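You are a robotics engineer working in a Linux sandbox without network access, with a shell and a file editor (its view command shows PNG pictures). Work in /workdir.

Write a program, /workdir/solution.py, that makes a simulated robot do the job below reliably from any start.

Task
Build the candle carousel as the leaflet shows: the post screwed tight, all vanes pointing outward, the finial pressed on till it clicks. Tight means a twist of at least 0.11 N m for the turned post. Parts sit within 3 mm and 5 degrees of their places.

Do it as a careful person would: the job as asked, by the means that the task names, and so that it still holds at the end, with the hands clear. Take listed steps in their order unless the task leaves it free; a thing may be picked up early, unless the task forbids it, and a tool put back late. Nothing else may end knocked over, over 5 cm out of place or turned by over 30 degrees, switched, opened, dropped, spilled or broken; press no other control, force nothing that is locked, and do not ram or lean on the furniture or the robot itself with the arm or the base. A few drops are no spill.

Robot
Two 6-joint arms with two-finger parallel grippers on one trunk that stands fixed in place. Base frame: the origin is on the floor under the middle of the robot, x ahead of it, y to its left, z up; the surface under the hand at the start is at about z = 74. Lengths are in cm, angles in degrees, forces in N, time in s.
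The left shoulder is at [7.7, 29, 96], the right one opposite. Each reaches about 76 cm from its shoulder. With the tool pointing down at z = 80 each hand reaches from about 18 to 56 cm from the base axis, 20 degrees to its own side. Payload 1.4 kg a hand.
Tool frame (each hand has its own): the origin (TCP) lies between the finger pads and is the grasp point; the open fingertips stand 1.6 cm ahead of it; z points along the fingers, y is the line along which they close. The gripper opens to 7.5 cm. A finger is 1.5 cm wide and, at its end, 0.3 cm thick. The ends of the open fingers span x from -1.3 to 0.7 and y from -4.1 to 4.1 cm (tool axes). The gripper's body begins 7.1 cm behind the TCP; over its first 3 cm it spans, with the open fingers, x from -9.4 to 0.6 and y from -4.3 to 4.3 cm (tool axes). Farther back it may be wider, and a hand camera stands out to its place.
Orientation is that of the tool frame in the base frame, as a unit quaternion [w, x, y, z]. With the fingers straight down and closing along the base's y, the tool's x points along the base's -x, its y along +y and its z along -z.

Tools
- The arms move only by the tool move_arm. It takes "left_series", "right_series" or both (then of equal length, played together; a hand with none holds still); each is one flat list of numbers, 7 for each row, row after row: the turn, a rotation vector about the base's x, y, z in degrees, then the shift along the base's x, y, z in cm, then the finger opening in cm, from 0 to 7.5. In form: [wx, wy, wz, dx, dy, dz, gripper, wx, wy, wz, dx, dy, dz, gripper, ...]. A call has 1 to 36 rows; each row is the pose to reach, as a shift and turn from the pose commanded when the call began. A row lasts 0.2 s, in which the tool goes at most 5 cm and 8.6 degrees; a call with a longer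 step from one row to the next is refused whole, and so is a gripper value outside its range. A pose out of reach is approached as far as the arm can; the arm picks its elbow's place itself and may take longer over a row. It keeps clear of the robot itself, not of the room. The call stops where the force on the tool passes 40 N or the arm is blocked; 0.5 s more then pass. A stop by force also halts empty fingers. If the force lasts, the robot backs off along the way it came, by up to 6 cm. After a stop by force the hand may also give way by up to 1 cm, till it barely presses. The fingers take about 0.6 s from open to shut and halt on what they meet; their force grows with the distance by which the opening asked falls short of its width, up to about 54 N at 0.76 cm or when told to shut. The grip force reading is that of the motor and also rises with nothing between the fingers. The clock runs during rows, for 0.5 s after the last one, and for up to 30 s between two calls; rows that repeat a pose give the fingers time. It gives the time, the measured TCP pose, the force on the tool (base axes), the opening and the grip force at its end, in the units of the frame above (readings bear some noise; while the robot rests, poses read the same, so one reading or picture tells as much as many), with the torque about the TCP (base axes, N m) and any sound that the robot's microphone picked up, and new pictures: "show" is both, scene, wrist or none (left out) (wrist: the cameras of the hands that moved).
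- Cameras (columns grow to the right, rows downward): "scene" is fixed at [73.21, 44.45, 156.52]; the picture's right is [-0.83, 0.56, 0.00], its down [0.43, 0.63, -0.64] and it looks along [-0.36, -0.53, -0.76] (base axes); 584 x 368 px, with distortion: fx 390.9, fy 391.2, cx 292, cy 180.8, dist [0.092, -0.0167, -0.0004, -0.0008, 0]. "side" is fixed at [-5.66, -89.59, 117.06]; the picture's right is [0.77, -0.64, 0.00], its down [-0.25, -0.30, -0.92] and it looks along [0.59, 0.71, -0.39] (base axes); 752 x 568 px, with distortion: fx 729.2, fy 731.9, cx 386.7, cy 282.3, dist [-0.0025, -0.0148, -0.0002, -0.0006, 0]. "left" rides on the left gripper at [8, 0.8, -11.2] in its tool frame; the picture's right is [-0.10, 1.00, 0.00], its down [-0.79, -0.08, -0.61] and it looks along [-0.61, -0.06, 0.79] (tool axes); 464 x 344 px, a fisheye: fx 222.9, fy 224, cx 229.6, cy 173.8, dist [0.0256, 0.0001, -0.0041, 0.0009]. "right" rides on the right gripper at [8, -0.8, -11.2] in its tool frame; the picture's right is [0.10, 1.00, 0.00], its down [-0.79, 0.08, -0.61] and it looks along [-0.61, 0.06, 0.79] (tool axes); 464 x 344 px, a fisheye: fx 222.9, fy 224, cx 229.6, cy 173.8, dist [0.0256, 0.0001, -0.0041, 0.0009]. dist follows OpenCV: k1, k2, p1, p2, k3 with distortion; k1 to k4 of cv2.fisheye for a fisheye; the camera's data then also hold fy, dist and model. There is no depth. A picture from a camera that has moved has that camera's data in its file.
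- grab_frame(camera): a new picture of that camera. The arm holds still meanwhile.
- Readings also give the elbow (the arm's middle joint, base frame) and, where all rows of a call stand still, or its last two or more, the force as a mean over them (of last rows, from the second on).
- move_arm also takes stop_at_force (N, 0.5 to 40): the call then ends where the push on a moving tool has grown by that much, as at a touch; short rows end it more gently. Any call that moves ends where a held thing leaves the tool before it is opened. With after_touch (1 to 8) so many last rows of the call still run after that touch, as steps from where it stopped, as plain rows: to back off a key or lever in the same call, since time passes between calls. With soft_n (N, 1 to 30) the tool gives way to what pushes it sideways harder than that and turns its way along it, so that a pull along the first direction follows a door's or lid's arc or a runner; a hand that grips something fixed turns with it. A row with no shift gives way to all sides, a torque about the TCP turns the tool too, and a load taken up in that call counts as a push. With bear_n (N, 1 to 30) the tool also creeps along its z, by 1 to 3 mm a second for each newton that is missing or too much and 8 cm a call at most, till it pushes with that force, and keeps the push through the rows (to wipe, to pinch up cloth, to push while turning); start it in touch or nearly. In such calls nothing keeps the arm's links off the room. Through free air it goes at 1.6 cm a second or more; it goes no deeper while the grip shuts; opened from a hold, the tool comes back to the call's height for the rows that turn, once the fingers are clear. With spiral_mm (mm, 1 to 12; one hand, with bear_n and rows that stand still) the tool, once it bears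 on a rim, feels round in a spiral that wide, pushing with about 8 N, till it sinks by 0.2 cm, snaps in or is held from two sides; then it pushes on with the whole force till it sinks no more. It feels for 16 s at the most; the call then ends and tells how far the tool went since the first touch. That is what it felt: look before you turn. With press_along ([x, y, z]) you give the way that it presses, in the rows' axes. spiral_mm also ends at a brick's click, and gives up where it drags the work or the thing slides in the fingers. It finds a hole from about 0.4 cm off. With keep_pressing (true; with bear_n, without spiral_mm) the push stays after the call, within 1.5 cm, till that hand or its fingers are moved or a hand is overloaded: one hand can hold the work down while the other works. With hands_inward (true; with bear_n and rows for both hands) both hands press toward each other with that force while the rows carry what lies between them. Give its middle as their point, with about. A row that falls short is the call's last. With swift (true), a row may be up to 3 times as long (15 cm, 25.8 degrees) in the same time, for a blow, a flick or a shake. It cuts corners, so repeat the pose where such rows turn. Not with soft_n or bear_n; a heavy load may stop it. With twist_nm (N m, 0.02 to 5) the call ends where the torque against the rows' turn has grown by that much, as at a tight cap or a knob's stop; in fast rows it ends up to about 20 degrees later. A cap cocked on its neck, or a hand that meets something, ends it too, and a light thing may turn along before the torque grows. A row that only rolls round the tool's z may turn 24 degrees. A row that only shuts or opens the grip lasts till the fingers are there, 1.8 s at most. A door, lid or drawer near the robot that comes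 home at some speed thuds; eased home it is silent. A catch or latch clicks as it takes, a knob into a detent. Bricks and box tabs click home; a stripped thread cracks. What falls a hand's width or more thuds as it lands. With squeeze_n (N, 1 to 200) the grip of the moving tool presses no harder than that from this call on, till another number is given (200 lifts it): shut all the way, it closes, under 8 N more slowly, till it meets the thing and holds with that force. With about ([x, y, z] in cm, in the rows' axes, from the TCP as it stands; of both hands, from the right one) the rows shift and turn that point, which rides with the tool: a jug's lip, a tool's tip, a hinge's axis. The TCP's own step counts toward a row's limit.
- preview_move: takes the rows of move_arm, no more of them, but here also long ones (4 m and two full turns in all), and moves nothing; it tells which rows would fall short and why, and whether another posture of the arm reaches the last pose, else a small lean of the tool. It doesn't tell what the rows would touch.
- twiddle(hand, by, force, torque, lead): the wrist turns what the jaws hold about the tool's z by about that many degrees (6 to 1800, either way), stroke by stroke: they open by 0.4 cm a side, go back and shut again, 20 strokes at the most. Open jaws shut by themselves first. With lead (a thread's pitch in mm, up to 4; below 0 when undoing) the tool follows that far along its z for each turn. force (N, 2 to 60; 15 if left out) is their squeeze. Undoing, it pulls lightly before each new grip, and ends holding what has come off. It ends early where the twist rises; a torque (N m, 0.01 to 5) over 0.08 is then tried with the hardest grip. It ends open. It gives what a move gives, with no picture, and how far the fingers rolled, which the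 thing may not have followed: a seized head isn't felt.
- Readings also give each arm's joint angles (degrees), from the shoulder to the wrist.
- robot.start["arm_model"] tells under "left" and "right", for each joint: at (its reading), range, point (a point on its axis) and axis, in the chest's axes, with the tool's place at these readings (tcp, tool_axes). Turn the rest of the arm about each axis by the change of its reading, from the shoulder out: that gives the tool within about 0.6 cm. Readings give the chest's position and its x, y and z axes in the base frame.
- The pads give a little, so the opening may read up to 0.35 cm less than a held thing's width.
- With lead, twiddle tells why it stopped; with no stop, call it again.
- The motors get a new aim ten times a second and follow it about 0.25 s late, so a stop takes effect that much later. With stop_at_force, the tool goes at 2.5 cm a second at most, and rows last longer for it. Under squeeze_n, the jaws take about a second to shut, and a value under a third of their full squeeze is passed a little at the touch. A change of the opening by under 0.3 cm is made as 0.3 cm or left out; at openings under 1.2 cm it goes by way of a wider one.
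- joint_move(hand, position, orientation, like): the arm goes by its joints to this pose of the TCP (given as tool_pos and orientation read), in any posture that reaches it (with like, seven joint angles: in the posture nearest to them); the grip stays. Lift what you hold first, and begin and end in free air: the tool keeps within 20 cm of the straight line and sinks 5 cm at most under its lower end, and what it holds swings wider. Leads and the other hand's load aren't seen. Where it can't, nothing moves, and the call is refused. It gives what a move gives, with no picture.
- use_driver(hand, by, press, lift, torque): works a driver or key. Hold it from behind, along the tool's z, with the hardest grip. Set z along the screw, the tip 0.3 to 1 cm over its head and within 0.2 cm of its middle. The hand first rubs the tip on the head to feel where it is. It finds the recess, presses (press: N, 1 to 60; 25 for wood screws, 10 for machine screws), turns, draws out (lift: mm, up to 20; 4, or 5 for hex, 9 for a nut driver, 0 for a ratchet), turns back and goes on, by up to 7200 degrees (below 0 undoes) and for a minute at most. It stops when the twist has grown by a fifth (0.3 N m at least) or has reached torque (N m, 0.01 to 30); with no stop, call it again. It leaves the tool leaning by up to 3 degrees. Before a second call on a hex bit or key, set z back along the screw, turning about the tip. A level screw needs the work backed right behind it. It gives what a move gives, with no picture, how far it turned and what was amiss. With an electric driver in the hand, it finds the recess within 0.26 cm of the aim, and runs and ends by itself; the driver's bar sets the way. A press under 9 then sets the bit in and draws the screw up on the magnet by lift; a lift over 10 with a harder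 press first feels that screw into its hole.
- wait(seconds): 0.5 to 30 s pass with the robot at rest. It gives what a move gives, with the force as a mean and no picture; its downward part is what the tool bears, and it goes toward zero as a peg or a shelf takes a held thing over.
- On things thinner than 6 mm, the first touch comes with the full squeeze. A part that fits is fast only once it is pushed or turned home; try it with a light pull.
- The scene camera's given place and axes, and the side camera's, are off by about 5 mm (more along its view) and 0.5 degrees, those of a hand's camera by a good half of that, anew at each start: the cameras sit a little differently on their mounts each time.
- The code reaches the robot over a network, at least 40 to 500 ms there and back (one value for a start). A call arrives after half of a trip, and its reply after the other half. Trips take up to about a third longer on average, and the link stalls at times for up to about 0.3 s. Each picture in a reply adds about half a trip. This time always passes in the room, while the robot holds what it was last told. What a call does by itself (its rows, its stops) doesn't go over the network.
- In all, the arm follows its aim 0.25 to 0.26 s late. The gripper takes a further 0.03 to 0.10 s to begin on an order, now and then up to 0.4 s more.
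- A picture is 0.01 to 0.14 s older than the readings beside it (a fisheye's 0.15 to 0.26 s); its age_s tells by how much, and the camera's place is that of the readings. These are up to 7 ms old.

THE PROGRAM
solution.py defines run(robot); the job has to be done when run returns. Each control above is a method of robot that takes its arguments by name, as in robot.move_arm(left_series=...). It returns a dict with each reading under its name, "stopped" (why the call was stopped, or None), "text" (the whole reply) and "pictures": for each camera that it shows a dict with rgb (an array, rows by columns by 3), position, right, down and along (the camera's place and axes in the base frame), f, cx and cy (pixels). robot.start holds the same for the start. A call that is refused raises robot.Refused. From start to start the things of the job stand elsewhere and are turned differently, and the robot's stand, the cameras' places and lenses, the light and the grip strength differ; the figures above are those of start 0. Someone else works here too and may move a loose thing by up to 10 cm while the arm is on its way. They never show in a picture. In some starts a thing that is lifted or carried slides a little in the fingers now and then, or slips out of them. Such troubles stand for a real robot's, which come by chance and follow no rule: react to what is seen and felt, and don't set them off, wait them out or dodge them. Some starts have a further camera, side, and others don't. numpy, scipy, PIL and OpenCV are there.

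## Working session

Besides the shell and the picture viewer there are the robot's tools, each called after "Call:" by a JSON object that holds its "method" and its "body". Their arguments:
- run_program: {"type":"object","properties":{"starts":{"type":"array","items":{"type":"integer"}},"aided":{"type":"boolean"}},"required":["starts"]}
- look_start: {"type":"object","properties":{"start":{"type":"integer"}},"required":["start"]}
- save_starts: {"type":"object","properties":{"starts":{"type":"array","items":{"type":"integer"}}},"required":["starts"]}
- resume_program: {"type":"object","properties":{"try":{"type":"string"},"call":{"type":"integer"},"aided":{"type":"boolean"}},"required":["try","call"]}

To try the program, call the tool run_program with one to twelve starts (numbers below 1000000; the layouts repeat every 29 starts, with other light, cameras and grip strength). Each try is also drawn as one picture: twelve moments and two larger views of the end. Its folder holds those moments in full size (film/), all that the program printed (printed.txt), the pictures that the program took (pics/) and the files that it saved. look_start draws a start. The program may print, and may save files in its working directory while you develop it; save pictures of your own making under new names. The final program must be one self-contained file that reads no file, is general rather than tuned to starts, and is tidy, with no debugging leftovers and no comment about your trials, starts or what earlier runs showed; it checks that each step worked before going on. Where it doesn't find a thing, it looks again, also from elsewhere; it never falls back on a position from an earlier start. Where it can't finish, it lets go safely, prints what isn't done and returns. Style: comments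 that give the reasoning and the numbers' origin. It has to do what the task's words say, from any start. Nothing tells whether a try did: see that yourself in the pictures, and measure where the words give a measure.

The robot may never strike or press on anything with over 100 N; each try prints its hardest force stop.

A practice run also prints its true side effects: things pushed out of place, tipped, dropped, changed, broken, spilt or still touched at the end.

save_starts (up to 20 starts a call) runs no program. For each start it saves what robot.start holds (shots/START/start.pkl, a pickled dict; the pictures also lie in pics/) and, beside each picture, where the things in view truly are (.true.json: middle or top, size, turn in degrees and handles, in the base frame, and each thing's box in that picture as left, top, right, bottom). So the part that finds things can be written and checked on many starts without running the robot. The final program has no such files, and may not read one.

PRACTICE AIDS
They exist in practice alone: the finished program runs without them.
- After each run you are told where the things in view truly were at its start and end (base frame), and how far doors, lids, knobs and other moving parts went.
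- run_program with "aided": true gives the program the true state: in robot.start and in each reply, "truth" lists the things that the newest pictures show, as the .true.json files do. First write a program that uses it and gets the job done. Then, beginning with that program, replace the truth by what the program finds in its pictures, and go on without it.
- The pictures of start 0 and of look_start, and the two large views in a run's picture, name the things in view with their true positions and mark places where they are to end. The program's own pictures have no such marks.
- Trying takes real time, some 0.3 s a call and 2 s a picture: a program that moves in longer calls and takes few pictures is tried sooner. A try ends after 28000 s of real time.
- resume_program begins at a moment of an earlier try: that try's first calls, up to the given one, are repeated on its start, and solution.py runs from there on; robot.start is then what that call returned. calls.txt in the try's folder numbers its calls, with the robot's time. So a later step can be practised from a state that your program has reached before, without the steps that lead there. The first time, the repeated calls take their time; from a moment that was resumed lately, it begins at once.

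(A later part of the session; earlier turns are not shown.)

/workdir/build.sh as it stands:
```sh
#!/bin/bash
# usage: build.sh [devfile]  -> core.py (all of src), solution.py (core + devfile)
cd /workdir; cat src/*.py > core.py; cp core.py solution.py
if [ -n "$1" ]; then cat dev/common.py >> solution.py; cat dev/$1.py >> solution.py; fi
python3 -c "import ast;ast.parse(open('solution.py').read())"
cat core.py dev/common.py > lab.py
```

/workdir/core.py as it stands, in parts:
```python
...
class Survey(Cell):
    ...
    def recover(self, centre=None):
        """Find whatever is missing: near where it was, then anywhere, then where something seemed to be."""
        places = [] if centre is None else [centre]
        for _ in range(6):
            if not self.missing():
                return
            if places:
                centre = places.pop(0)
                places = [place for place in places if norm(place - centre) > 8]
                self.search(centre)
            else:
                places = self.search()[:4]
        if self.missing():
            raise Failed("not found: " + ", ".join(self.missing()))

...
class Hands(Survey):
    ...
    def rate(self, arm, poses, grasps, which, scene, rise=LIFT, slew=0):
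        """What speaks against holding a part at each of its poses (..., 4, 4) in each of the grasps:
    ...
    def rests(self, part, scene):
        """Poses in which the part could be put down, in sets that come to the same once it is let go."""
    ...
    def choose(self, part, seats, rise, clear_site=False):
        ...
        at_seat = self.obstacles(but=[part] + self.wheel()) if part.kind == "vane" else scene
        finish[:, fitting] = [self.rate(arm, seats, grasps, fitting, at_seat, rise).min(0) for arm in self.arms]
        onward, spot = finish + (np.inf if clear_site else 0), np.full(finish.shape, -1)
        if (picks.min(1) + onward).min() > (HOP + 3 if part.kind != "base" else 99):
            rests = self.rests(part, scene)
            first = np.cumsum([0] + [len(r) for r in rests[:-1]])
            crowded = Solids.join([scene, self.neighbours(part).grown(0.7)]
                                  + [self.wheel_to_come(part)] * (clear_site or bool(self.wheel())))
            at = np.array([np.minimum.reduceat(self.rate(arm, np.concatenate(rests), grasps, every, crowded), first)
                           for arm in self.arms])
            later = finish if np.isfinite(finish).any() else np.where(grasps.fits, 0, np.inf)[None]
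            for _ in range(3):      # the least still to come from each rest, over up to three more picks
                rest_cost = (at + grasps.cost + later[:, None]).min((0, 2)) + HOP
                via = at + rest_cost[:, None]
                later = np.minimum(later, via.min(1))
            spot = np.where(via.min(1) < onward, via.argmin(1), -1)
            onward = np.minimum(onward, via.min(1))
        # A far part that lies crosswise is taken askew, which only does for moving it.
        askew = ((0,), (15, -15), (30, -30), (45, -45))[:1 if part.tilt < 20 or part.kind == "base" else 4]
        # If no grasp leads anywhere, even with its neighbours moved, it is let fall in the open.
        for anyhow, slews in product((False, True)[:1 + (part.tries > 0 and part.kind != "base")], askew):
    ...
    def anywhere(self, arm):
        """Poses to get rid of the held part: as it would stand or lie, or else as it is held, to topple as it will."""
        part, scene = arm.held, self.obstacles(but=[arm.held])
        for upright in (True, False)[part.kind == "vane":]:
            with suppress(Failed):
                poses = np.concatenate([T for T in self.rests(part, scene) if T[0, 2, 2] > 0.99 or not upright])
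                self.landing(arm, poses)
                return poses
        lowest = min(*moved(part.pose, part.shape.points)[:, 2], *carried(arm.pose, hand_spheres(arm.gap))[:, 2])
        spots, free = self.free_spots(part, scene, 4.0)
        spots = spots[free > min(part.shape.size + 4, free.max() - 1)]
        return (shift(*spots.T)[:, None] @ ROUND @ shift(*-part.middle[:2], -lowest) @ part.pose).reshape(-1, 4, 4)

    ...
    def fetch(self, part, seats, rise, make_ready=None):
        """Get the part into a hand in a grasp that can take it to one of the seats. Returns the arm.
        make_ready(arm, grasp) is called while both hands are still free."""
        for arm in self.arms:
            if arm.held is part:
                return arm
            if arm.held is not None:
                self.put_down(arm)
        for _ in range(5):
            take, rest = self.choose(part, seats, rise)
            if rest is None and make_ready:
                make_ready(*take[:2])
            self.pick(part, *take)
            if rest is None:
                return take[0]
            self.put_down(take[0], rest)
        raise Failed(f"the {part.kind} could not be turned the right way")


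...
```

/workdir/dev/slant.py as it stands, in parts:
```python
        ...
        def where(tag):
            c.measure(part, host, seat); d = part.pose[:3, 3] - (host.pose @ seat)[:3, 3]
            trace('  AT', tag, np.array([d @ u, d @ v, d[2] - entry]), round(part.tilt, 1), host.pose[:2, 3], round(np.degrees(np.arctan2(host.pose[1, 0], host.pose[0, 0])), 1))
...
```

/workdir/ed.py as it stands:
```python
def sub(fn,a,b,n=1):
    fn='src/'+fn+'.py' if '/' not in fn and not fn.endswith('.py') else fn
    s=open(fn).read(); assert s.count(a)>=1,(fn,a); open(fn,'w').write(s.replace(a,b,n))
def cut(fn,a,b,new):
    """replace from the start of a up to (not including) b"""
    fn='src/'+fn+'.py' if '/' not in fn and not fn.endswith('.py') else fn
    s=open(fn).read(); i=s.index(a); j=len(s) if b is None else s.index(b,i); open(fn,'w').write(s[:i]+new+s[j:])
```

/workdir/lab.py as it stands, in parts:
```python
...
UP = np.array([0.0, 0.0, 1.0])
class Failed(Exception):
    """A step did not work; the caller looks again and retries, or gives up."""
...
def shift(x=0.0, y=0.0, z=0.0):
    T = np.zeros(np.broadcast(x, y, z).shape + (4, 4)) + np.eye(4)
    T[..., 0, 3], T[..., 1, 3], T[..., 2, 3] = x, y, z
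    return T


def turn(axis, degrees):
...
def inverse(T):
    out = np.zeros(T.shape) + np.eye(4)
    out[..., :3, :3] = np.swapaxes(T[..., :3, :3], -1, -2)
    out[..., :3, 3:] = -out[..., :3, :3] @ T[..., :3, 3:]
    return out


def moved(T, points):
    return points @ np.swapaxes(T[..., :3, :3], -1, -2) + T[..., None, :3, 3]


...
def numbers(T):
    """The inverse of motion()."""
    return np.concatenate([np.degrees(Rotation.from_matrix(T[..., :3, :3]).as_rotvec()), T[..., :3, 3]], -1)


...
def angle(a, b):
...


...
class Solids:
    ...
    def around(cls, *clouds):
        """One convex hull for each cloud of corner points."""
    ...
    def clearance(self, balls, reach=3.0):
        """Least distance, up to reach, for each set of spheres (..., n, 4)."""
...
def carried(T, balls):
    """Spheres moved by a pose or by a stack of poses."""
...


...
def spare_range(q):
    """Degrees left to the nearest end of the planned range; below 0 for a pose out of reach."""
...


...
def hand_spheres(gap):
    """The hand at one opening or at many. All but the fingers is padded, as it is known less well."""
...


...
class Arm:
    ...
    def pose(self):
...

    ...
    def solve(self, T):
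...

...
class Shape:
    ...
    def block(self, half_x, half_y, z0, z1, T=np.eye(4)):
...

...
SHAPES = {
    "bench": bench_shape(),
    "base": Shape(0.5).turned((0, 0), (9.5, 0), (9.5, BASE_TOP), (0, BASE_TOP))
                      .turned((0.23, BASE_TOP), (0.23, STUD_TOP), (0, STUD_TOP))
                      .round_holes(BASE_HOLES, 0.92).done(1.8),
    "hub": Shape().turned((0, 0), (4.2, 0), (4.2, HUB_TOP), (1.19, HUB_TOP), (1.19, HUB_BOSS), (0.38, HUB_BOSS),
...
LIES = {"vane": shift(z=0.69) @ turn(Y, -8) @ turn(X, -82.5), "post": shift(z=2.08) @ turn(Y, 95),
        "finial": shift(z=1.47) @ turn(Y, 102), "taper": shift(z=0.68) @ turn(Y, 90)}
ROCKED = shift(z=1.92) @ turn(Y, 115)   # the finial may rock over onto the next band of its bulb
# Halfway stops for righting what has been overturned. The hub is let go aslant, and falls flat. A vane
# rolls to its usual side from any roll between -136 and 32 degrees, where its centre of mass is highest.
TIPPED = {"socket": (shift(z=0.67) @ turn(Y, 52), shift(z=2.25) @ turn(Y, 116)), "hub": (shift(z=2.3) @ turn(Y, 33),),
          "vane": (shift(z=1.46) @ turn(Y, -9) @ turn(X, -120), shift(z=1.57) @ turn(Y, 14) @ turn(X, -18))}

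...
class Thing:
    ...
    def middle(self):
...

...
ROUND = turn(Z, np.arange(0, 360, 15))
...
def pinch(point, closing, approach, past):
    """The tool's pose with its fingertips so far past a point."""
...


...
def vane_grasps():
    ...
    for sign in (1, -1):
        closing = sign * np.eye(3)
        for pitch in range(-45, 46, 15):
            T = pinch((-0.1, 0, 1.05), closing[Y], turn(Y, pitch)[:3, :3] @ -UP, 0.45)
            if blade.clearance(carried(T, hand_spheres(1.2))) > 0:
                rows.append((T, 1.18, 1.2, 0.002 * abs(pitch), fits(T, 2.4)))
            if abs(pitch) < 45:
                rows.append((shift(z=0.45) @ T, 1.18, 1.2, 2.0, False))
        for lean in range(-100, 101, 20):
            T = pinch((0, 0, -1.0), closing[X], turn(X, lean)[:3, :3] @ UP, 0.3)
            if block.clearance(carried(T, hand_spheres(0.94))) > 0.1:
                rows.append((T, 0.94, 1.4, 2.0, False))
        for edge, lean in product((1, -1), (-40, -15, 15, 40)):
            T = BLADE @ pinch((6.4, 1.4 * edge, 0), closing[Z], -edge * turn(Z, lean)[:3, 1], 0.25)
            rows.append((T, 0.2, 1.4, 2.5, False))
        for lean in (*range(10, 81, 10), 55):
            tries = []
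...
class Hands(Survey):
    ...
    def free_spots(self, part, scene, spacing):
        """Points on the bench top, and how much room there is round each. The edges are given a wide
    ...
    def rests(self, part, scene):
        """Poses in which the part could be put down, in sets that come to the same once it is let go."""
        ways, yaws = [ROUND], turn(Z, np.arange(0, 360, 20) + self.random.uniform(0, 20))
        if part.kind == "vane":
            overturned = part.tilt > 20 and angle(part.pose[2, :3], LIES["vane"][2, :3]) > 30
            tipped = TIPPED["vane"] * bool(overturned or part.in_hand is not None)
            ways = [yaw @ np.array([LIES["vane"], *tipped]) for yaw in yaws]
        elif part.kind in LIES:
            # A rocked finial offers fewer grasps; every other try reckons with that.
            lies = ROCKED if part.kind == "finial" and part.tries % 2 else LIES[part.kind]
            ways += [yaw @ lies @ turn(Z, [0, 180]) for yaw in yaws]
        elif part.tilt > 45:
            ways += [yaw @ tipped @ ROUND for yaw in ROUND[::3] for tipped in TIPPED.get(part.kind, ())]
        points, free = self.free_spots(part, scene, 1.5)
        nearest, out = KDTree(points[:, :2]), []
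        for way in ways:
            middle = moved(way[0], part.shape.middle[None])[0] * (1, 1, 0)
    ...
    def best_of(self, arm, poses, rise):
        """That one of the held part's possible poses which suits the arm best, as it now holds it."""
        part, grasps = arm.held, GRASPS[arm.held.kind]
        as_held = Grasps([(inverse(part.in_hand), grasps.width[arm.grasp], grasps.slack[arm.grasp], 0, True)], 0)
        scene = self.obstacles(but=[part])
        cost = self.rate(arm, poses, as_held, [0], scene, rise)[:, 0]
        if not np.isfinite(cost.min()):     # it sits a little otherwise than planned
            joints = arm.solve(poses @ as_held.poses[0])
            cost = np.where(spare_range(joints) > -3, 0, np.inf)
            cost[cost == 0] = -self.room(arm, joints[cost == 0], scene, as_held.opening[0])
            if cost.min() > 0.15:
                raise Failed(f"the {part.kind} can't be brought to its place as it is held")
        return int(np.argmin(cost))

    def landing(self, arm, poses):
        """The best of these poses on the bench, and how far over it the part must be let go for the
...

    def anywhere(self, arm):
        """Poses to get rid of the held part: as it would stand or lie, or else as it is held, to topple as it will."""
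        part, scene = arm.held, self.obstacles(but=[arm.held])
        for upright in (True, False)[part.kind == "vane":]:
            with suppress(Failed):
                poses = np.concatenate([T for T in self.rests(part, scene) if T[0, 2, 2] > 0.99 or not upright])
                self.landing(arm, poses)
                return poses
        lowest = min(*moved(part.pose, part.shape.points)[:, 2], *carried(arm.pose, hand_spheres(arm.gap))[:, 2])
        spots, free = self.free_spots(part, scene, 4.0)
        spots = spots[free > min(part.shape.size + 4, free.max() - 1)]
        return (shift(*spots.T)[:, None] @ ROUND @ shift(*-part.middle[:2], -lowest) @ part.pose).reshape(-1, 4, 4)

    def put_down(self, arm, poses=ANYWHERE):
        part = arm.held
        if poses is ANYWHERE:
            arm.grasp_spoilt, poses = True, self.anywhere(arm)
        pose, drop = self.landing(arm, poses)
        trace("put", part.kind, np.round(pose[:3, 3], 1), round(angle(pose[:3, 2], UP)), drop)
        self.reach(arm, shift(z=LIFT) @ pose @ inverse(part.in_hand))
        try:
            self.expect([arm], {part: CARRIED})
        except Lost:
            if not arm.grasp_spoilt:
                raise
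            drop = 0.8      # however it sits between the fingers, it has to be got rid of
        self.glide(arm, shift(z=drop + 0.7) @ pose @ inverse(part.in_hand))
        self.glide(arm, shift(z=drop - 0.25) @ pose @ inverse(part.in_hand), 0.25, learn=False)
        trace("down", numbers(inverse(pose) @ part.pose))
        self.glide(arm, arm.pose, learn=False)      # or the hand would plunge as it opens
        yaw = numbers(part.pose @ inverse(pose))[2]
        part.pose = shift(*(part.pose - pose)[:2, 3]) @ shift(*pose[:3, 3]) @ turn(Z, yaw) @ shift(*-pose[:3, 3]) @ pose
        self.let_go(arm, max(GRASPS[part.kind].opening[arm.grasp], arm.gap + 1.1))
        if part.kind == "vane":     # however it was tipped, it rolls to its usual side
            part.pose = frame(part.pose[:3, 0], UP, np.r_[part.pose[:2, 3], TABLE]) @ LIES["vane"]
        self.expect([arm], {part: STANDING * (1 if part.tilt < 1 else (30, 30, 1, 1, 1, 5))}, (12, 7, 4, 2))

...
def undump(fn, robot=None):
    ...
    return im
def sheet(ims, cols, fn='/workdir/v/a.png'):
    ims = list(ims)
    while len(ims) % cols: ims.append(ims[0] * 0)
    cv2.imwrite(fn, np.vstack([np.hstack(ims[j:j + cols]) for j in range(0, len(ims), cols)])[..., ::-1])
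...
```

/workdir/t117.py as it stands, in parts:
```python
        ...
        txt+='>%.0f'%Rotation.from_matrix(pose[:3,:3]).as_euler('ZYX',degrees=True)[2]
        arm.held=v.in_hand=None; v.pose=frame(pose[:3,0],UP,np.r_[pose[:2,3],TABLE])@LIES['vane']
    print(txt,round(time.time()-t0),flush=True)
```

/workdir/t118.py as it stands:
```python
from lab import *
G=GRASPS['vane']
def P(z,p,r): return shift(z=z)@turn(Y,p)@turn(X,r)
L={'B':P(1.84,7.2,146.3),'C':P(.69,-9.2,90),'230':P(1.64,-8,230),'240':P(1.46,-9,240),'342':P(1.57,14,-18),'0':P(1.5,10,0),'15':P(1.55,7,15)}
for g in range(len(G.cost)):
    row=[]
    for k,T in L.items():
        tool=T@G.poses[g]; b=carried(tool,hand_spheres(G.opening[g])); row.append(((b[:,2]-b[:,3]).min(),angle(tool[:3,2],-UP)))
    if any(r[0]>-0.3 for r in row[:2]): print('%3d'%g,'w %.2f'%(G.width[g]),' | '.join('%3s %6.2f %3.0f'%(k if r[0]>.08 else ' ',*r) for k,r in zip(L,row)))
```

```bash
cd /workdir; export OMP_NUM_THREADS=1; cat > /tmp/e.py <<'E'
import sys; sys.path.insert(0,'/workdir')
from ed import *
sub('40_shapes','''shift(z=1.46) @ turn(Y, -9) @ turn(X, -120), shift(z=1.57) @ turn(Y, 14) @ turn(X, -18))}''','''shift(z=1.6) @ turn(Y, -8) @ turn(X, -127), shift(z=1.55) @ turn(Y, 7) @ turn(X, 14))}''')
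sub('40_shapes','''# Halfway stops for righting''','''OVERTURNED = (shift(z=1.84) @ turn(Y, 7) @ turn(X, 146), shift(z=0.69) @ turn(Y, -9) @ turn(X, 90))    # a fallen vane
# Halfway stops for righting''')
sub('80_hands','''            ways = [yaw @ np.array([LIES["vane"], *tipped]) for yaw in yaws]
''','''            ways = [yaw @ np.array([LIES["vane"], *tipped]) for yaw in yaws]
            ways += [yaw @ lies[None] for yaw in yaws[::2] for lies in OVERTURNED if overturned]
''')
sub('80_hands','''        if part.kind == "vane":     # however it was tipped, it rolls to its usual side
''','''        if part.kind == "vane" and pose[2, 1] < 0.4:    # its roll is within those from which it falls the usual way
''')
sub('75_grasps','for lean in range(-100, 101, 20):','for lean in (*range(-100, 101, 20), -10, -30):')
E
python3 /tmp/e.py; ./build.sh drop; python3 t118.py | head -12; python3 - <<'E'
import sys; sys.path.insert(0,'/workdir')
from lab import *
for T in (*OVERTURNED,*TIPPED['vane'],LIES['vane']): print(T[2,:3])
sh=SHAPES['vane']; block=Solids.around(sh.clouds[0])
for sign in (1,-1):
  for lean in range(-100,101,10):
    T = pinch((0, 0, -1.0), sign*np.eye(3)[X], turn(X, lean)[:3, :3] @ UP, 0.3)
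    print(sign,lean,'%.2f'%block.clearance(carried(T, hand_spheres(0.94))), angle((OVERTURNED[0]@T)[:3,2],-UP).round(),angle((TIPPED['vane'][0]@T)[:3,2],-UP).round())
E
```

```text
 15 w 0.94   B   0.82  54 |     -13.89 110 | 230   1.47  31 | 240   0.43  41 |     -20.03 140 |     -21.89 158 |     -21.84 171
 16 w 0.94   B   1.88  34 |     -10.11  90 |      -1.21  50 |      -3.60  60 |     -21.54 157 |     -21.46 170 |     -19.79 163
 17 w 0.94   B   2.04  15 |      -5.35  70 |      -5.13  70 |      -7.28  80 |     -20.91 166 |     -18.92 158 |     -17.11 144
 18 w 0.94   B   2.11  10 |      -0.23  51 |      -8.49  90 |     -10.52 100 |     -18.21 154 |     -16.96 139 |     -16.00 125
 19 w 0.94   B   1.91  27 |      -0.12  31 |     -12.26 110 |     -15.02 120 |     -16.53 136 |     -15.42 119 |     -13.22 105
 20 w 0.94   B   1.82  44 |     -12.15 100 | 230   0.82  41 |      -1.60  51 |     -21.05 149 |     -21.95 166 |     -21.08 171
 22 w 0.20      -6.04  93 |   C   1.87  42 |     -18.84 131 |     -18.79 131 |      -4.36  89 |      -1.04  74 |  15   1.28  62
 23 w 0.20      -5.46  90 |   C   2.07  31 |     -21.76 156 |     -21.87 156 |      -3.20  81 |   0   0.54  63 |  15   1.46  48
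 24 w 0.20      -4.92  86 |   C   1.87  40 |     -20.82 169 |     -21.07 174 |      -2.20  74 |   0   0.84  57 |  15   1.59  43
 44 w 3.15      -1.14  73 |   C   0.11  36 |     -13.49 116 |     -15.01 120 |      -9.73 113 |      -5.52  97 |      -3.20  85
 45 w 3.15      -0.84  66 |   C   0.23  21 |     -15.57 126 |     -17.35 131 |      -9.24 112 |      -5.13  95 |      -2.66  81
 46 w 3.15      -0.79  60 |   C   0.38   6 |     -16.78 134 |     -18.72 142 |      -8.31 111 |      -4.68  93 |      -2.21  77
[-0.12  0.56 -0.82]
[0.16 0.99 0.  ]
[ 0.14 -0.79 -0.6 ]
[-0.12  0.24  0.96]
[ 0.14 -0.98  0.13]
1 -100 0.30 134.0 48.0
1 -90 0.35 124.0 38.0
1 -80 0.31 114.0 28.0
1 -70 0.29 104.0 19.0
1 -60 0.29 94.0 11.0
1 -50 0.31 84.0 9.0
1 -40 0.35 74.0 15.0
1 -30 0.42 64.0 24.0
1 -20 0.50 54.0 34.0
1 -10 0.59 44.0 44.0
1 0 0.70 35.0 53.0
1 10 0.58 25.0 63.0
1 20 0.48 16.0 73.0
1 30 0.39 8.0 83.0
1 40 0.32 9.0 93.0
1 50 0.27 17.0 103.0
1 60 0.24 27.0 113.0
1 70 0.17 37.0 123.0
1 80 -0.03 46.0 132.0
1 90 -0.22 56.0 142.0
1 100 -0.22 66.0 152.0
-1 -100 -0.22 134.0 48.0
-1 -90 -0.22 124.0 38.0
-1 -80 -0.03 114.0 28.0
-1 -70 0.17 104.0 19.0
-1 -60 0.24 94.0 11.0
-1 -50 0.27 84.0 9.0
-1 -40 0.32 74.0 15.0
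-1 -30 0.39 64.0 24.0
-1 -20 0.48 54.0 34.0
-1 -10 0.58 44.0 44.0
-1 0 0.70 35.0 53.0
-1 10 0.59 25.0 63.0
-1 20 0.50 16.0 73.0
-1 30 0.42 8.0 83.0
-1 40 0.35 9.0 93.0
-1 50 0.31 17.0 103.0
-1 60 0.29 27.0 113.0
-1 70 0.29 37.0 123.0
-1 80 0.31 46.0 132.0
-1 90 0.35 56.0 142.0
-1 100 0.30 66.0 152.0
```

```bash
cd /workdir; export OMP_NUM_THREADS=1; sed -i "s/arm.held=v.in_hand=None; v.pose=frame(pose\[:3,0\],UP,np.r_\[pose\[:2,3\],TABLE\])@LIES\['vane'\]/arm.held=v.in_hand=None; v.pose=frame(pose[:3,0],UP,np.r_[pose[:2,3],TABLE])@LIES['vane'] if pose[2,1]<.4 else pose/" t117.py; (python3 t117.py runs/047_start169/s1660.pkl 0 24 > /tmp/a.txt & python3 t117.py runs/047_start170/s1865.pkl 1 24 > /tmp/b.txt; wait); cat /tmp/a.txt /tmp/b.txt
```

```text
[('vane', True), ('vane', True), ('vane', True), ('hub', True), ('vane', True), ('vane', False), ('vane', True)]
B [ 48. -20.] BLOCKED BLOCKED 10
C [ 51. -46.] r143>14 r112 OK 5
B [34. 10.] l18>146 l88>-127 l134>-83 l111>-82 l112 OK 12
C [ 50. -27.] r66>14 r135>-82 r59>-82 r112 OK 7
B [35. 35.] l88>-127 l134>-82 l111>-82 l112 OK 7
C [ 53. -23.] r144>14 r37>-82 r112 OK 6
B [34. 41.] l88>-127 l134>-82 l111>-82 l112 OK 7
C [54. -7.] l124>90 l144>14 l36>-83 l112 OK 11
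B [36. 18.] l90>146 l88>-127 l134>-82 l111>-82 l112 OK 12
C [ 53. -38.] r143>14 r38>-82 r112 OK 6
B [57. 42.] l19>146 l18>146 l88>-127 l135>-82 l111>-83 16
C [55. 42.] l144>14 l36>-82 l112 OK 6
B [49. 42.] l15>-127 l110>-82 l112 OK 6
C [51. -1.] BLOCKED BLOCKED 10
B [ 55. -22.] r123(-15)>90 r143>14 r37>-82 r112 OK 11
C [34. 26.] l68>14 l137>-82 l136>-83 l36>-82 l112 OK 9
B [41. 38.] l17>146 l88>-127 l134>-82 l111>-82 l112 OK 12
C [ 56. -37.] r143>14 r112 OK 5
B [40. 39.] l90>146 l88>-127 l134>-83 l111>-82 l112 OK 12
C [ 36. -24.] l99>14 l112 OK 5
B [ 57. -13.] r124(-15)>90 r144>14 r37>-83 r112 OK 11
C [ 54. -20.] r99>14 r36>-82 r112 OK 6
B [33. 36.] l88>-127 l134>-83 l111>-82 l112 OK 7
C [55. -5.] BLOCKED BLOCKED 9
[('vane', True), ('vane', True), ('hub', True), ('vane', True), ('vane', False), ('vane', False), ('vane', False)]
B [43. 43.] l15>-127 l136>-82 l112 OK 9
C [ 51. -15.] r46>90 r67>14 r111>-82 r112 OK 14
B [47. -9.] r94>-127 r112 OK 6
C [51. 20.] l68>14 l36>-82 l112 OK 8
B [ 38. -37.] r89>146 r15>-127 r112 OK 12
C [52.  8.] l122>90 l143>14 l36>-82 l112 OK 14
B [ 45. -25.] r90>146 r94>-127 r112 OK 12
C [ 50. -31.] r143>14 r36>-83 r112 OK 8
B [48. 35.] l15>-127 l136>-83 l112 OK 8
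C [47. 34.] l46>90 l68>14 l136>-82 l112 OK 15
B [49. -9.] r16>146 r15>-127 r112 OK 13
C [48. 32.] l68>14 l136>-82 l112 OK 9
B [ 52. -43.] r90>146 r88>-127 r112 OK 12
C [ 43. -26.] r67>14 r112 OK 6
B [53.  8.] l91>146 l88>-127 l136>-83 l112 OK 14
C [ 56. -19.] r46>90 r68>14 r112 OK 13
B [ 44. -31.] r20>-127 r112 OK 6
C [56. 21.] l144>14 l36>-82 l112 OK 8
B [51.  7.] l94(15)>-127 l136>-82 l112 OK 8
C [49.  2.] r144>14 r36>-82 r112 OK 8
B [ 42. -23.] l15>-127 l134>-83 l111>-82 l112 OK 10
C [51.  5.] r99>14 r112 OK 6
B [54. -5.] r20>-127 r112 OK 6
C [ 55. -11.] r144>14 r36>-83 r112 OK 8
```

```bash
cd /workdir; export OMP_NUM_THREADS=1; cat > /tmp/e.py <<'E'
import sys; sys.path.insert(0,'/workdir')
from ed import *
sub('80_hands','''            at = np.array([np.minimum.reduceat(self.rate(arm, np.concatenate(rests), grasps, every, crowded), first)
                           for arm in self.arms])
''','''            each = np.array([self.rate(arm, np.concatenate(rests), grasps, every, crowded) for arm in self.arms])
            at = np.minimum.reduceat(each, first, 1)
            again = each[:, first] if part.kind == "vane" else at       # a tipped vane is taken again as it lies
''')
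sub('80_hands','''            for _ in range(3):      # the least still to come from each rest, over up to three more picks
                rest_cost = (at + grasps.cost''','''            for _ in range(4):      # the least still to come from each rest, over up to four more picks
                rest_cost = (again + grasps.cost''')
sub('80_hands','''        for _ in range(5):
            take, rest''','''        for _ in range(6):
            take, rest''')
E
python3 /tmp/e.py; ./build.sh drop;  (python3 t117.py runs/047_start169/s1660.pkl 0 24 > /tmp/a.txt & python3 t117.py runs/047_start170/s1865.pkl 1 24 > /tmp/b.txt; wait); cat /tmp/a.txt /tmp/b.txt; grep -h -B4 "can't be brought" runs/047_start1{63,70}/trace.txt | cut -c1-220 | head -70
```

```text
[('vane', True), ('vane', True), ('vane', True), ('hub', True), ('vane', True), ('vane', False), ('vane', True)]
B [ 48. -20.] BLOCKED BLOCKED 9
C [ 51. -46.] r144>14 r112 OK 5
B [34. 10.] l17>146 l15>-127 l112 OK 9
C [ 50. -27.] r66>14 r108 OK 5
B [35. 35.] l88>-127 l134>-83 l111>-82 l112 OK 8
C [ 53. -23.] r144>14 r36>-82 r112 OK 6
B [34. 41.] l88>-127 l27>-82 l112 OK 6
C [54. -7.] l124>90 l145>14 l112 OK 9
B [36. 18.] l89>146 l88>-127 l72>-82 l112 OK 11
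C [ 53. -38.] r143>14 r112 OK 5
B [57. 42.] l19>146 l17>146 l15>-127 l112 OK 14
C [55. 42.] l145>14 l112 OK 5
B [49. 42.] l15>-127 l110>-82 l112 OK 6
C [51. -1.] BLOCKED BLOCKED 9
B [ 55. -22.] r123(-15)>90 r143>14 r112 OK 9
C [34. 26.] l68>14 l112 OK 5
B [41. 38.] l17>146 l15>-127 l112 OK 9
C [ 56. -37.] r122>90 r143>14 r112 OK 9
B [40. 39.] l90>146 l88>-127 l72>-82 l112 OK 10
C [ 36. -24.] l99>14 l112 OK 5
B [ 57. -13.] r124(-15)>90 r122>90 r68>14 r112 OK 14
C [ 54. -20.] r99>14 r112 OK 5
B [33. 36.] l88>-127 l72>-83 l112 OK 6
C [55. -5.] BLOCKED BLOCKED 10
[('vane', True), ('vane', True), ('hub', True), ('vane', True), ('vane', False), ('vane', False), ('vane', False)]
B [43. 43.] l15>-127 l112 OK 7
C [ 51. -15.] r46>90 r67>14 r112 OK 13
B [47. -9.] r88>-127 r112 OK 7
C [51. 20.] l68>14 l112 OK 7
B [ 38. -37.] r89>146 r94>-127 r112 OK 13
C [52.  8.] l122>90 l144>14 l112 OK 13
B [ 45. -25.] r90>146 r88>-127 r112 OK 12
C [ 50. -31.] r145>14 r112 OK 7
B [48. 35.] l15>-127 l112 OK 7
C [47. 34.] l46>90 l144>14 l112 OK 13
B [49. -9.] r16>146 r15>-127 r112 OK 13
C [48. 32.] l68>14 l112 OK 6
B [ 52. -43.] r90>146 r88>-127 r112 OK 12
C [ 43. -26.] r67>14 r112 OK 6
B [53.  8.] l91>146 l94>-127 l112 OK 12
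C [ 56. -19.] r46>90 r67>14 r112 OK 12
B [ 44. -31.] r20>-127 r112 OK 6
C [56. 21.] l144>14 l112 OK 6
B [51.  7.] l94(15)>-127 l112 OK 7
C [49.  2.] r144>14 r112 OK 6
B [ 42. -23.] l15>-127 l112 OK 7
C [51.  5.] r99>14 r112 OK 6
B [54. -5.] r20>-127 r112 OK 7
C [ 55. -11.] r144>14 r112 OK 6
[1412 2842s] put vane [60.  22.1 74.8] 89 0
[1412 2842s] FAILURE Failed("the left arm can't reach that far") reach < put_down < step < work
[1420 2859s] inspect [('base', (0.89)), ('post', (0.8)), ('taper', (0.86)), ('taper', (0.95)), ('socket', (0.76)), ('vane', (0.87)), ('socket', (0.77)), ('vane', (0.9)), ('socket', (0.78)), ('vane', (0.84)), ('vane', (0.
[1420 2859s] STEP 1420 cpu 406 fitted 12
[1420 2859s] FAILURE Failed("the vane can't be brought to its place as it is held") best_of < landing < put_down < step < work
[1428 2882s] inspect [('base', (0.85)), ('post', (0.82)), ('taper', (0.87)), ('taper', (0.98)), ('socket', (0.84)), ('vane', (0.79)), ('socket', (0.85)), ('vane', (0.78)), ('socket', (0.78)), ('vane', (0.74)), ('vane', (
[1428 2882s] STEP 1428 cpu 408 fitted 12
[1428 2882s] FAILURE Failed("the vane can't be brought to its place as it is held") best_of < landing < put_down < step < work
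[1430 2886s] FAILURE Failed("the vane can't be brought to its place as it is held") best_of < landing < put_down < step < work
[1432 2888s] FAILURE Failed("the vane can't be brought to its place as it is held") best_of < landing < put_down < step < work
[1434 2891s] FAILURE Failed("the vane can't be brought to its place as it is held") best_of < landing < put_down < step < work
[1436 2894s] FAILURE Failed("the vane can't be brought to its place as it is held") best_of < landing < put_down < step < work
[1438 2896s] FAILURE Failed("the vane can't be brought to its place as it is held") best_of < landing < put_down < step < work
[1445 2910s] END the vane can't be brought to its place as it is held cpu 411
--
[1981 3554s] put vane [ 52.2 -51.2  74.8] 92 0
[1983 3557s] renewed [-0.16 48.19 72.57 -7.84 60.92 19.21] [-0.2  48.04 72.59 -8.1  60.97 19.14]
[1983 3557s] DROP vane right 12 29 [48.89 -3.11 23.99]
[1984 3558s] FAILURE Stopped('dropped 1984') send < follow < travel < reach < put_down < fetch < fit < step < work
[1987 3561s] FAILURE Failed("the vane can't be brought to its place as it is held") best_of < landing < put_down < step < work
[1990 3564s] FAILURE Failed("the vane can't be brought to its place as it is held") best_of < landing < put_down < step < work
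[1993 3567s] FAILURE Failed("the vane can't be brought to its place as it is held") best_of < landing < put_down < step < work
[1996 3570s] FAILURE Failed("the vane can't be brought to its place as it is held") best_of < landing < put_down < step < work
[1999 3573s] FAILURE Failed("the vane can't be brought to its place as it is held") best_of < landing < put_down < step < work
[2001 3575s] FAILURE Failed("the vane can't be brought to its place as it is held") best_of < landing < put_down < step < work
[2003 3577s] FAILURE Failed("the vane can't be brought to its place as it is held") best_of < landing < put_down < step < work
[2010 3591s] END the vane can't be brought to its place as it is held cpu 384
```

```bash
cd /workdir; export OMP_NUM_THREADS=1; cat > /tmp/e.py <<'E'
import sys; sys.path.insert(0,'/workdir')
from ed import *
cut('80_hands','''        lowest = min(*moved(part.pose''','''    def put_down''','''        tools = np.array([arm.pose, *turn(Y, [180, 150, 210])])
        held = tools @ part.in_hand
        lowest = np.minimum(moved(held, part.shape.points)[..., 2].min(1),
                            carried(tools, hand_spheres(arm.gap))[..., 2].min(1))
        held = shift(*-moved(held, part.shape.middle[None])[:, 0, :2].T, -lowest) @ held
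        spots, free = self.free_spots(part, scene, 4.0)
        spots = spots[free > min(part.shape.size + 4, free.max() - 1)]
        return (shift(*spots.T)[:, None, None] @ ROUND[::2, None] @ held).reshape(-1, 4, 4)

''')
sub('80_hands','''        """Poses to get rid of the held part: as it would stand or lie, or else as it is held, to topple as it will."""''','''        """Poses to get rid of the held part: as it would stand or lie, or else, to topple as it will,
        with the hand as it is or pointing down."""''')
sub('80_hands','''            cost = np.where(spare_range(joints) > -3, 0, np.inf)
''','''            over = arm.solve(shift(z=rise) @ poses @ as_held.poses[0])
            cost = np.where(np.minimum(spare_range(joints), spare_range(over)) > -3, 0, np.inf)
''')
E
python3 /tmp/e.py; ./build.sh drop; cat > t119.py <<'E'
from lab import *
for f in sys.argv[1:]:
    c=undump(f); arm=next(a for a in c.arms if a.held is not None); t0=time.time()
    print(f,arm.name,arm.grasp,'tool from down',angle(arm.pose[:3,2],-UP).round(),'in_hand',numbers(arm.held.in_hand))
    for skip in (0,1):
        if skip: c.rests=lambda *a: (_ for _ in ()).throw(Failed('x'))
        poses=c.anywhere(arm); pose,drop=c.landing(arm,poses)
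        T=pose@inverse(arm.held.in_hand)
        print(len(poses),drop,pose[:3,3],pose[2,:3],'tool',angle(T[:3,2],-UP).round(),'low',moved(pose,arm.held.shape.points)[:,2].min().round(2),round(time.time()-t0,1))
E
python3 t119.py runs/047_start163/f1428.pkl runs/047_start170/f1987.pkl; grep -n "def spare_range" -A6 src/*.py; grep -n "def solve" -A22 src/30_arm.py
```

```text
runs/047_start163/f1428.pkl left 44 tool from down 5.0 in_hand [-90.15   9.96  12.    -0.01  -0.14   1.08]
432 0 [44.93 38.51 74.69] [0.16 0.99 0.  ] tool 5.0 low 73.93 0.6
3936 0 [65.24 26.97 77.54] [-0.28  0.96  0.02] tool 30.0 low 74.0 0.6
runs/047_start170/f1987.pkl right 141 tool from down 68.0 in_hand [  26.11 -124.56   70.66    4.35    0.75   -1.86]
432 0 [ 29.44 -54.96  75.55] [-0.12  0.24  0.96] tool 52.0 low 74.02 0.6
2496 0 [ 42.16 -22.5   79.76] [-0.64  0.66  0.39] tool 0.0 low 74.0 0.8
src/20_kinematics.py:66:def spare_range(q):
src/20_kinematics.py-67-    """Degrees left to the nearest end of the planned range; below 0 for a pose out of reach."""
src/20_kinematics.py-68-    return np.nan_to_num(np.minimum(q - PLAN_RANGE[0], PLAN_RANGE[1] - q).min(-1), nan=-99.0)
src/20_kinematics.py-69-
src/20_kinematics.py-70-
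src/20_kinematics.py-71-def read_pose(reply, name):
src/20_kinematics.py-72-    w, x, y, z = reply[name + "_orientation"]
78:    def solve(self, T):
79-        return joints_for(self.side, inverse(self.fix @ self.stand(self.errors)) @ T)
80-
81-    def spheres(self, joints, gap=None, load=None):
82-        """The arm at these joint angles, with a load (spheres in the tool frame), as spheres."""
83-        F = self.frames(joints)
84-        hand = [hand_spheres(self.gap if gap is None else gap)] + ([] if load is None else [load])
85-        return np.concatenate([carried(F[-1], balls) for balls in hand]
86-                              + [carried(F[k], LINK_SPHERES[k]) for k in LINK_SPHERES], -2)
87-
88-    def solids(self, joints=None, gap=None, camera=True, margin=SHYNESS):
89-        F = self.frames(self.joints if joints is None else joints)
90-        return Solids.join([hand_solids(self.gap if gap is None else gap, camera).at(F[-1])]
91-                           + [solids.grown(margin).at(F[k]) for k, solids in LINK_SOLIDS.items()])
92-
93-    def rows(self, aims):
94-        """Tool poses for these aims, with as many more between them as the row limits ask."""
95-        aims = np.vstack([self.aim, aims])
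96-        while True:
97-            T = links(self.side, aims)[-1]
98-            step = numbers(inverse(T[:-1]) @ T[1:])
99-            long = np.flatnonzero((norm(step[:, :3]) > ROW_DEGREES) | (norm(step[:, 3:]) > ROW_CM))
100-            if not len(long):
```

```bash
cd /workdir; export OMP_NUM_THREADS=1; cat > /tmp/e.py <<'E'
import sys; sys.path.insert(0,'/workdir')
from ed import *
sub('80_hands','''        """Poses to get rid of the held part: as it would stand or lie, or else, to topple as it will,
        with the hand as it is or pointing down."""''','''        """Poses to get rid of the held part: upright or on a vane's usual side, or else as it would lie,
        or else, to topple as it will, with the hand as it is or pointing down."""''')
sub('80_hands','''        for upright in (True, False)[part.kind == "vane":]:
            with suppress(Failed):
                poses = np.concatenate([T for T in self.rests(part, scene) if T[0, 2, 2] > 0.99 or not upright])
''','''        for upness in (0.95, -1):
            with suppress(Failed):
                poses = np.concatenate([T for T in self.rests(part, scene) if max(T[0, 2, 2], -T[0, 2, 1]) > upness])
''')
E
python3 /tmp/e.py; ./build.sh drop; python3 t119.py runs/047_start163/f1428.pkl runs/047_start170/f1987.pkl; grep -n "found\|DROP\|FAILURE\|GONE" runs/047_start165/trace.txt | sed -n 1,60p | cut -c1-200; cat t115.py; cat t112.py
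```

```text
runs/047_start163/f1428.pkl left 44 tool from down 5.0 in_hand [-90.15   9.96  12.    -0.01  -0.14   1.08]
432 0 [39.11 36.91 74.69] [0.16 0.99 0.  ] tool 5.0 low 73.93 1.1
3936 0 [65.24 26.97 77.54] [-0.28  0.96  0.02] tool 30.0 low 74.0 1.1
runs/047_start170/f1987.pkl right 141 tool from down 68.0 in_hand [  26.11 -124.56   70.66    4.35    0.75   -1.86]
324 0 [ 29.44 -54.96  75.55] [-0.12  0.24  0.96] tool 52.0 low 74.02 0.6
2496 0 [ 42.16 -22.5   79.76] [-0.64  0.66  0.39] tool 0.0 low 74.0 0.7
1:[46 171s] found 17 [('base', ([47.4, -5.2, 75.5]), 0), ('hub', ([ 60.9, -28.4,  76.4]), 0), ('post', ([ 66.5, -10.2,  75.4]), 94)] missing ['socket'] [[32.0, -3.0, 76.0], [32.0, -3.0, 76.0], [32.0, 
2:[46 225s] found 1 [('socket', ([32.5, -3.1, 75.6]), 0)] missing [] []
124:[280 629s] DROP socket right 7 25 [ 16.02 -42.49  16.53]
125:[281 630s] FAILURE Stopped('dropped 281') send < follow < travel < reach < enter < fit < step < work
126:[301 654s] found 0 [] missing ['socket'] [[50.0, -44.0, 76.0], [46.0, -51.0, 76.0], [51.0, -44.0, 76.0]]
127:[301 657s] found 0 [] missing ['socket'] [[46.0, -51.0, 76.0], [50.0, -44.0, 76.0], [51.0, -44.0, 76.0]]
128:[301 659s] found 0 [] missing ['socket'] [[46.0, -51.0, 76.0], [50.0, -44.0, 76.0], [50.0, -43.0, 76.0]]
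129:[329 711s] found 0 [] missing ['socket'] [[50.0, -44.0, 77.0], [45.0, -51.0, 76.0], [51.0, -44.0, 76.0]]
130:[329 719s] found 0 [] missing ['socket'] [[45.0, -51.0, 76.0], [51.0, -43.0, 76.0], [42.0, 26.0, 76.0]]
131:[329 732s] found 0 [] missing ['socket'] [[45.0, -51.0, 76.0], [51.0, -43.0, 76.0], [51.0, -43.0, 76.0]]
132:[348 770s] found 0 [] missing ['socket'] [[46.0, -50.0, 75.0], [51.0, -43.0, 76.0], [63.0, -39.0, 76.0]]
133:[348 773s] found 0 [] missing ['socket'] [[46.0, -50.0, 76.0], [45.0, -50.0, 76.0], [51.0, -44.0, 76.0]]
134:[348 778s] found 0 [] missing ['socket'] [[45.0, -50.0, 76.0], [52.0, -44.0, 75.0], [45.0, -50.0, 76.0]]
135:[364 805s] found 0 [] missing ['socket'] [[46.0, -50.0, 76.0], [39.0, -67.0, 76.0], [45.0, -51.0, 76.0]]
136:[364 814s] found 0 [] missing ['socket'] [[45.0, -51.0, 76.0], [39.0, -67.0, 76.0], [51.0, -44.0, 76.0]]
137:[364 822s] found 0 [] missing ['socket'] [[39.0, -66.0, 76.0], [51.0, -44.0, 76.0], [51.0, -44.0, 75.0]]
138:[381 849s] found 0 [] missing ['socket'] [[49.0, -44.0, 76.0], [49.0, -45.0, 76.0], [50.0, -44.0, 75.0]]
139:[381 855s] found 0 [] missing ['socket'] [[50.0, -45.0, 76.0], [50.0, -44.0, 76.0], [50.0, -43.0, 76.0]]
140:[381 858s] found 0 [] missing ['socket'] [[50.0, -44.0, 76.0], [49.0, -43.0, 76.0], [49.0, -44.0, 76.0]]
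141:[410 910s] found 0 [] missing ['socket'] [[51.0, -44.0, 76.0], [46.0, -51.0, 76.0], [50.0, -44.0, 77.0]]
142:[410 929s] found 0 [] missing ['socket'] [[53.0, -49.0, 75.0], [45.0, -51.0, 76.0], [50.0, -44.0, 76.0]]
143:[410 942s] found 0 [] missing ['socket'] [[45.0, -51.0, 76.0], [50.0, -44.0, 76.0], [50.0, -44.0, 76.0]]
144:[410 942s] FAILURE Failed('not found: socket') recover < recover < step < work
149:[438 999s] found 0 [] missing ['socket'] [[49.0, 8.0, 78.0], [45.0, -51.0, 76.0], [46.0, -50.0, 76.0]]
150:[438 1002s] found 1 [('socket', ([ 45.5, -50.4,  75.6]), 57)] missing [] []
378:[842 1773s] DROP vane right 4 28 [ 11.13 -45.08  13.5 ]
379:[843 1774s] FAILURE Stopped('dropped 843') send < follow < travel < reach < enter < fit < step < work
380:[860 1802s] found 1 [('vane', ([ 42.9, -56.8,  75.2]), 83)] missing [] []
442:[968 2035s] FAILURE Lost('the vane is not where it was') expect < pick < fetch < fit < step < work
446:[991 2078s] found 1 [('vane', ([ 51.5, -47.2,  75.1]), 67)] missing [] []
485:[1063 2195s] DROP vane right 4 36 [ 20.49 -37.65  18.49]
486:[1064 2196s] FAILURE Stopped('dropped 1064') send < follow < travel < reach < put_down < fetch < fit < step < work
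489:[1090 2243s] found 1 [('vane', ([ 49.8, -53. ,  75.3]), 81)] missing [] []
517:[1138 2345s] FAILURE Failed('the finial lies otherwise than it seemed') tool < pick < fetch < fit < step < work
527:[1161 2387s] DROP finial right 9 16 [ 13.13 -47.39   7.21]
528:[1162 2388s] FAILURE Stopped('dropped 1162') send < follow < travel < reach < put_down < fetch < fit < step < work
529:[1179 2415s] found 1 [('finial', ([ 41.2, -56.3,  75. ]), 109)] missing [] []
from lab import *
import glob,re
G=GRASPS['finial']
for run in sorted(glob.glob('runs/04[12]_start*')):
    n=[l.split()[3] for l in open(run+'/trace.txt') if re.search('STEP.*fitted 16',l)][-1]
    c=undump(f'{run}/s{n}.pkl'); part=c.the('finial'); part.tries=1
    seats=np.array([h.pose@s for h,s in c.places('finial')]); out=[]
    if not len(seats): continue
    if part.tilt>80: part.pose=shift(*part.pose[:2,3],TABLE)@turn(Z,np.degrees(np.arctan2(part.pose[1,2],part.pose[0,2])))@ROCKED
    for hop in range(5):
        try: (arm,g,tw,slew),rest=c.choose(part,seats,ENTRY['finial']+HOVER)
        except Failed as e: out.append(str(e)); break
        out.append((arm.name,int(g),slew))
        if rest is None or rest is ANYWHERE: out.append(rest); break
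        part.pose=rest[0]; out.append((np.round(part.pose[:2,3]).tolist(),round(part.tilt)))
    print(run[5:],out,flush=True)
from lab import *
import glob,sys
ims=[]; allp=[]
for d in sorted(glob.glob(f'runs/{sys.argv[1]}_start*')):
    c=undump(d+'/end.pkl'); prev=None; P=[]
    im=np.full((330,520,3),255,np.uint8); px=lambda p:(int(260-p[1]*3.6),int(260-p[0]*3.6))
    cv2.rectangle(im,px((0,64.8)),px((66.9,-64.8)),(0,0,0),1)
    for n,k,kw,r in c.log:
        if k=='move_arm' and prev is not None:
            for s in ('left','right'):
                if s+'_series' in kw:
                    rows=np.array(kw[s+'_series']).reshape(-1,7)
                    if rows[0,6]==0 and prev[s+'_finger_gap']>.1 and np.abs(rows[:,3:6]).max()>2:
                        p=moved(inverse(c.bench.pose),np.array(prev[s+'_tool_pos'])+rows[:,3:6]); P.append(p)
                        for a,b in zip(p,p[1:]):
                            h=np.clip(b[2]/35,0,1); cv2.line(im,px(a),px(b),(int(255*h),int(160*(1-h)),0),1,cv2.LINE_AA)
                        if r['stopped']: cv2.circle(im,px(moved(inverse(c.bench.pose),np.array(r[s+'_tool_pos'])[None])[0]),5,(0,0,255),2); print(d,n,r['stopped'][:70],moved(inverse(c.bench.pose),np.array(r[s+'_tool_pos'])[None])[0])
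        if 'left_tool_pos' in r: prev=r
    P=np.vstack(P); allp.append(P); ims.append(im)
    edge=np.minimum(P[:,0],64.8-np.abs(P[:,1]))
    print(d,len(P),'off %.2f <5 %.2f <10 %.2f'%((edge<0).mean(),(edge<5).mean(),(edge<10).mean()),'height',np.percentile(P[:,2],[25,50,75,90,99]))
sheet(ims,3)
```

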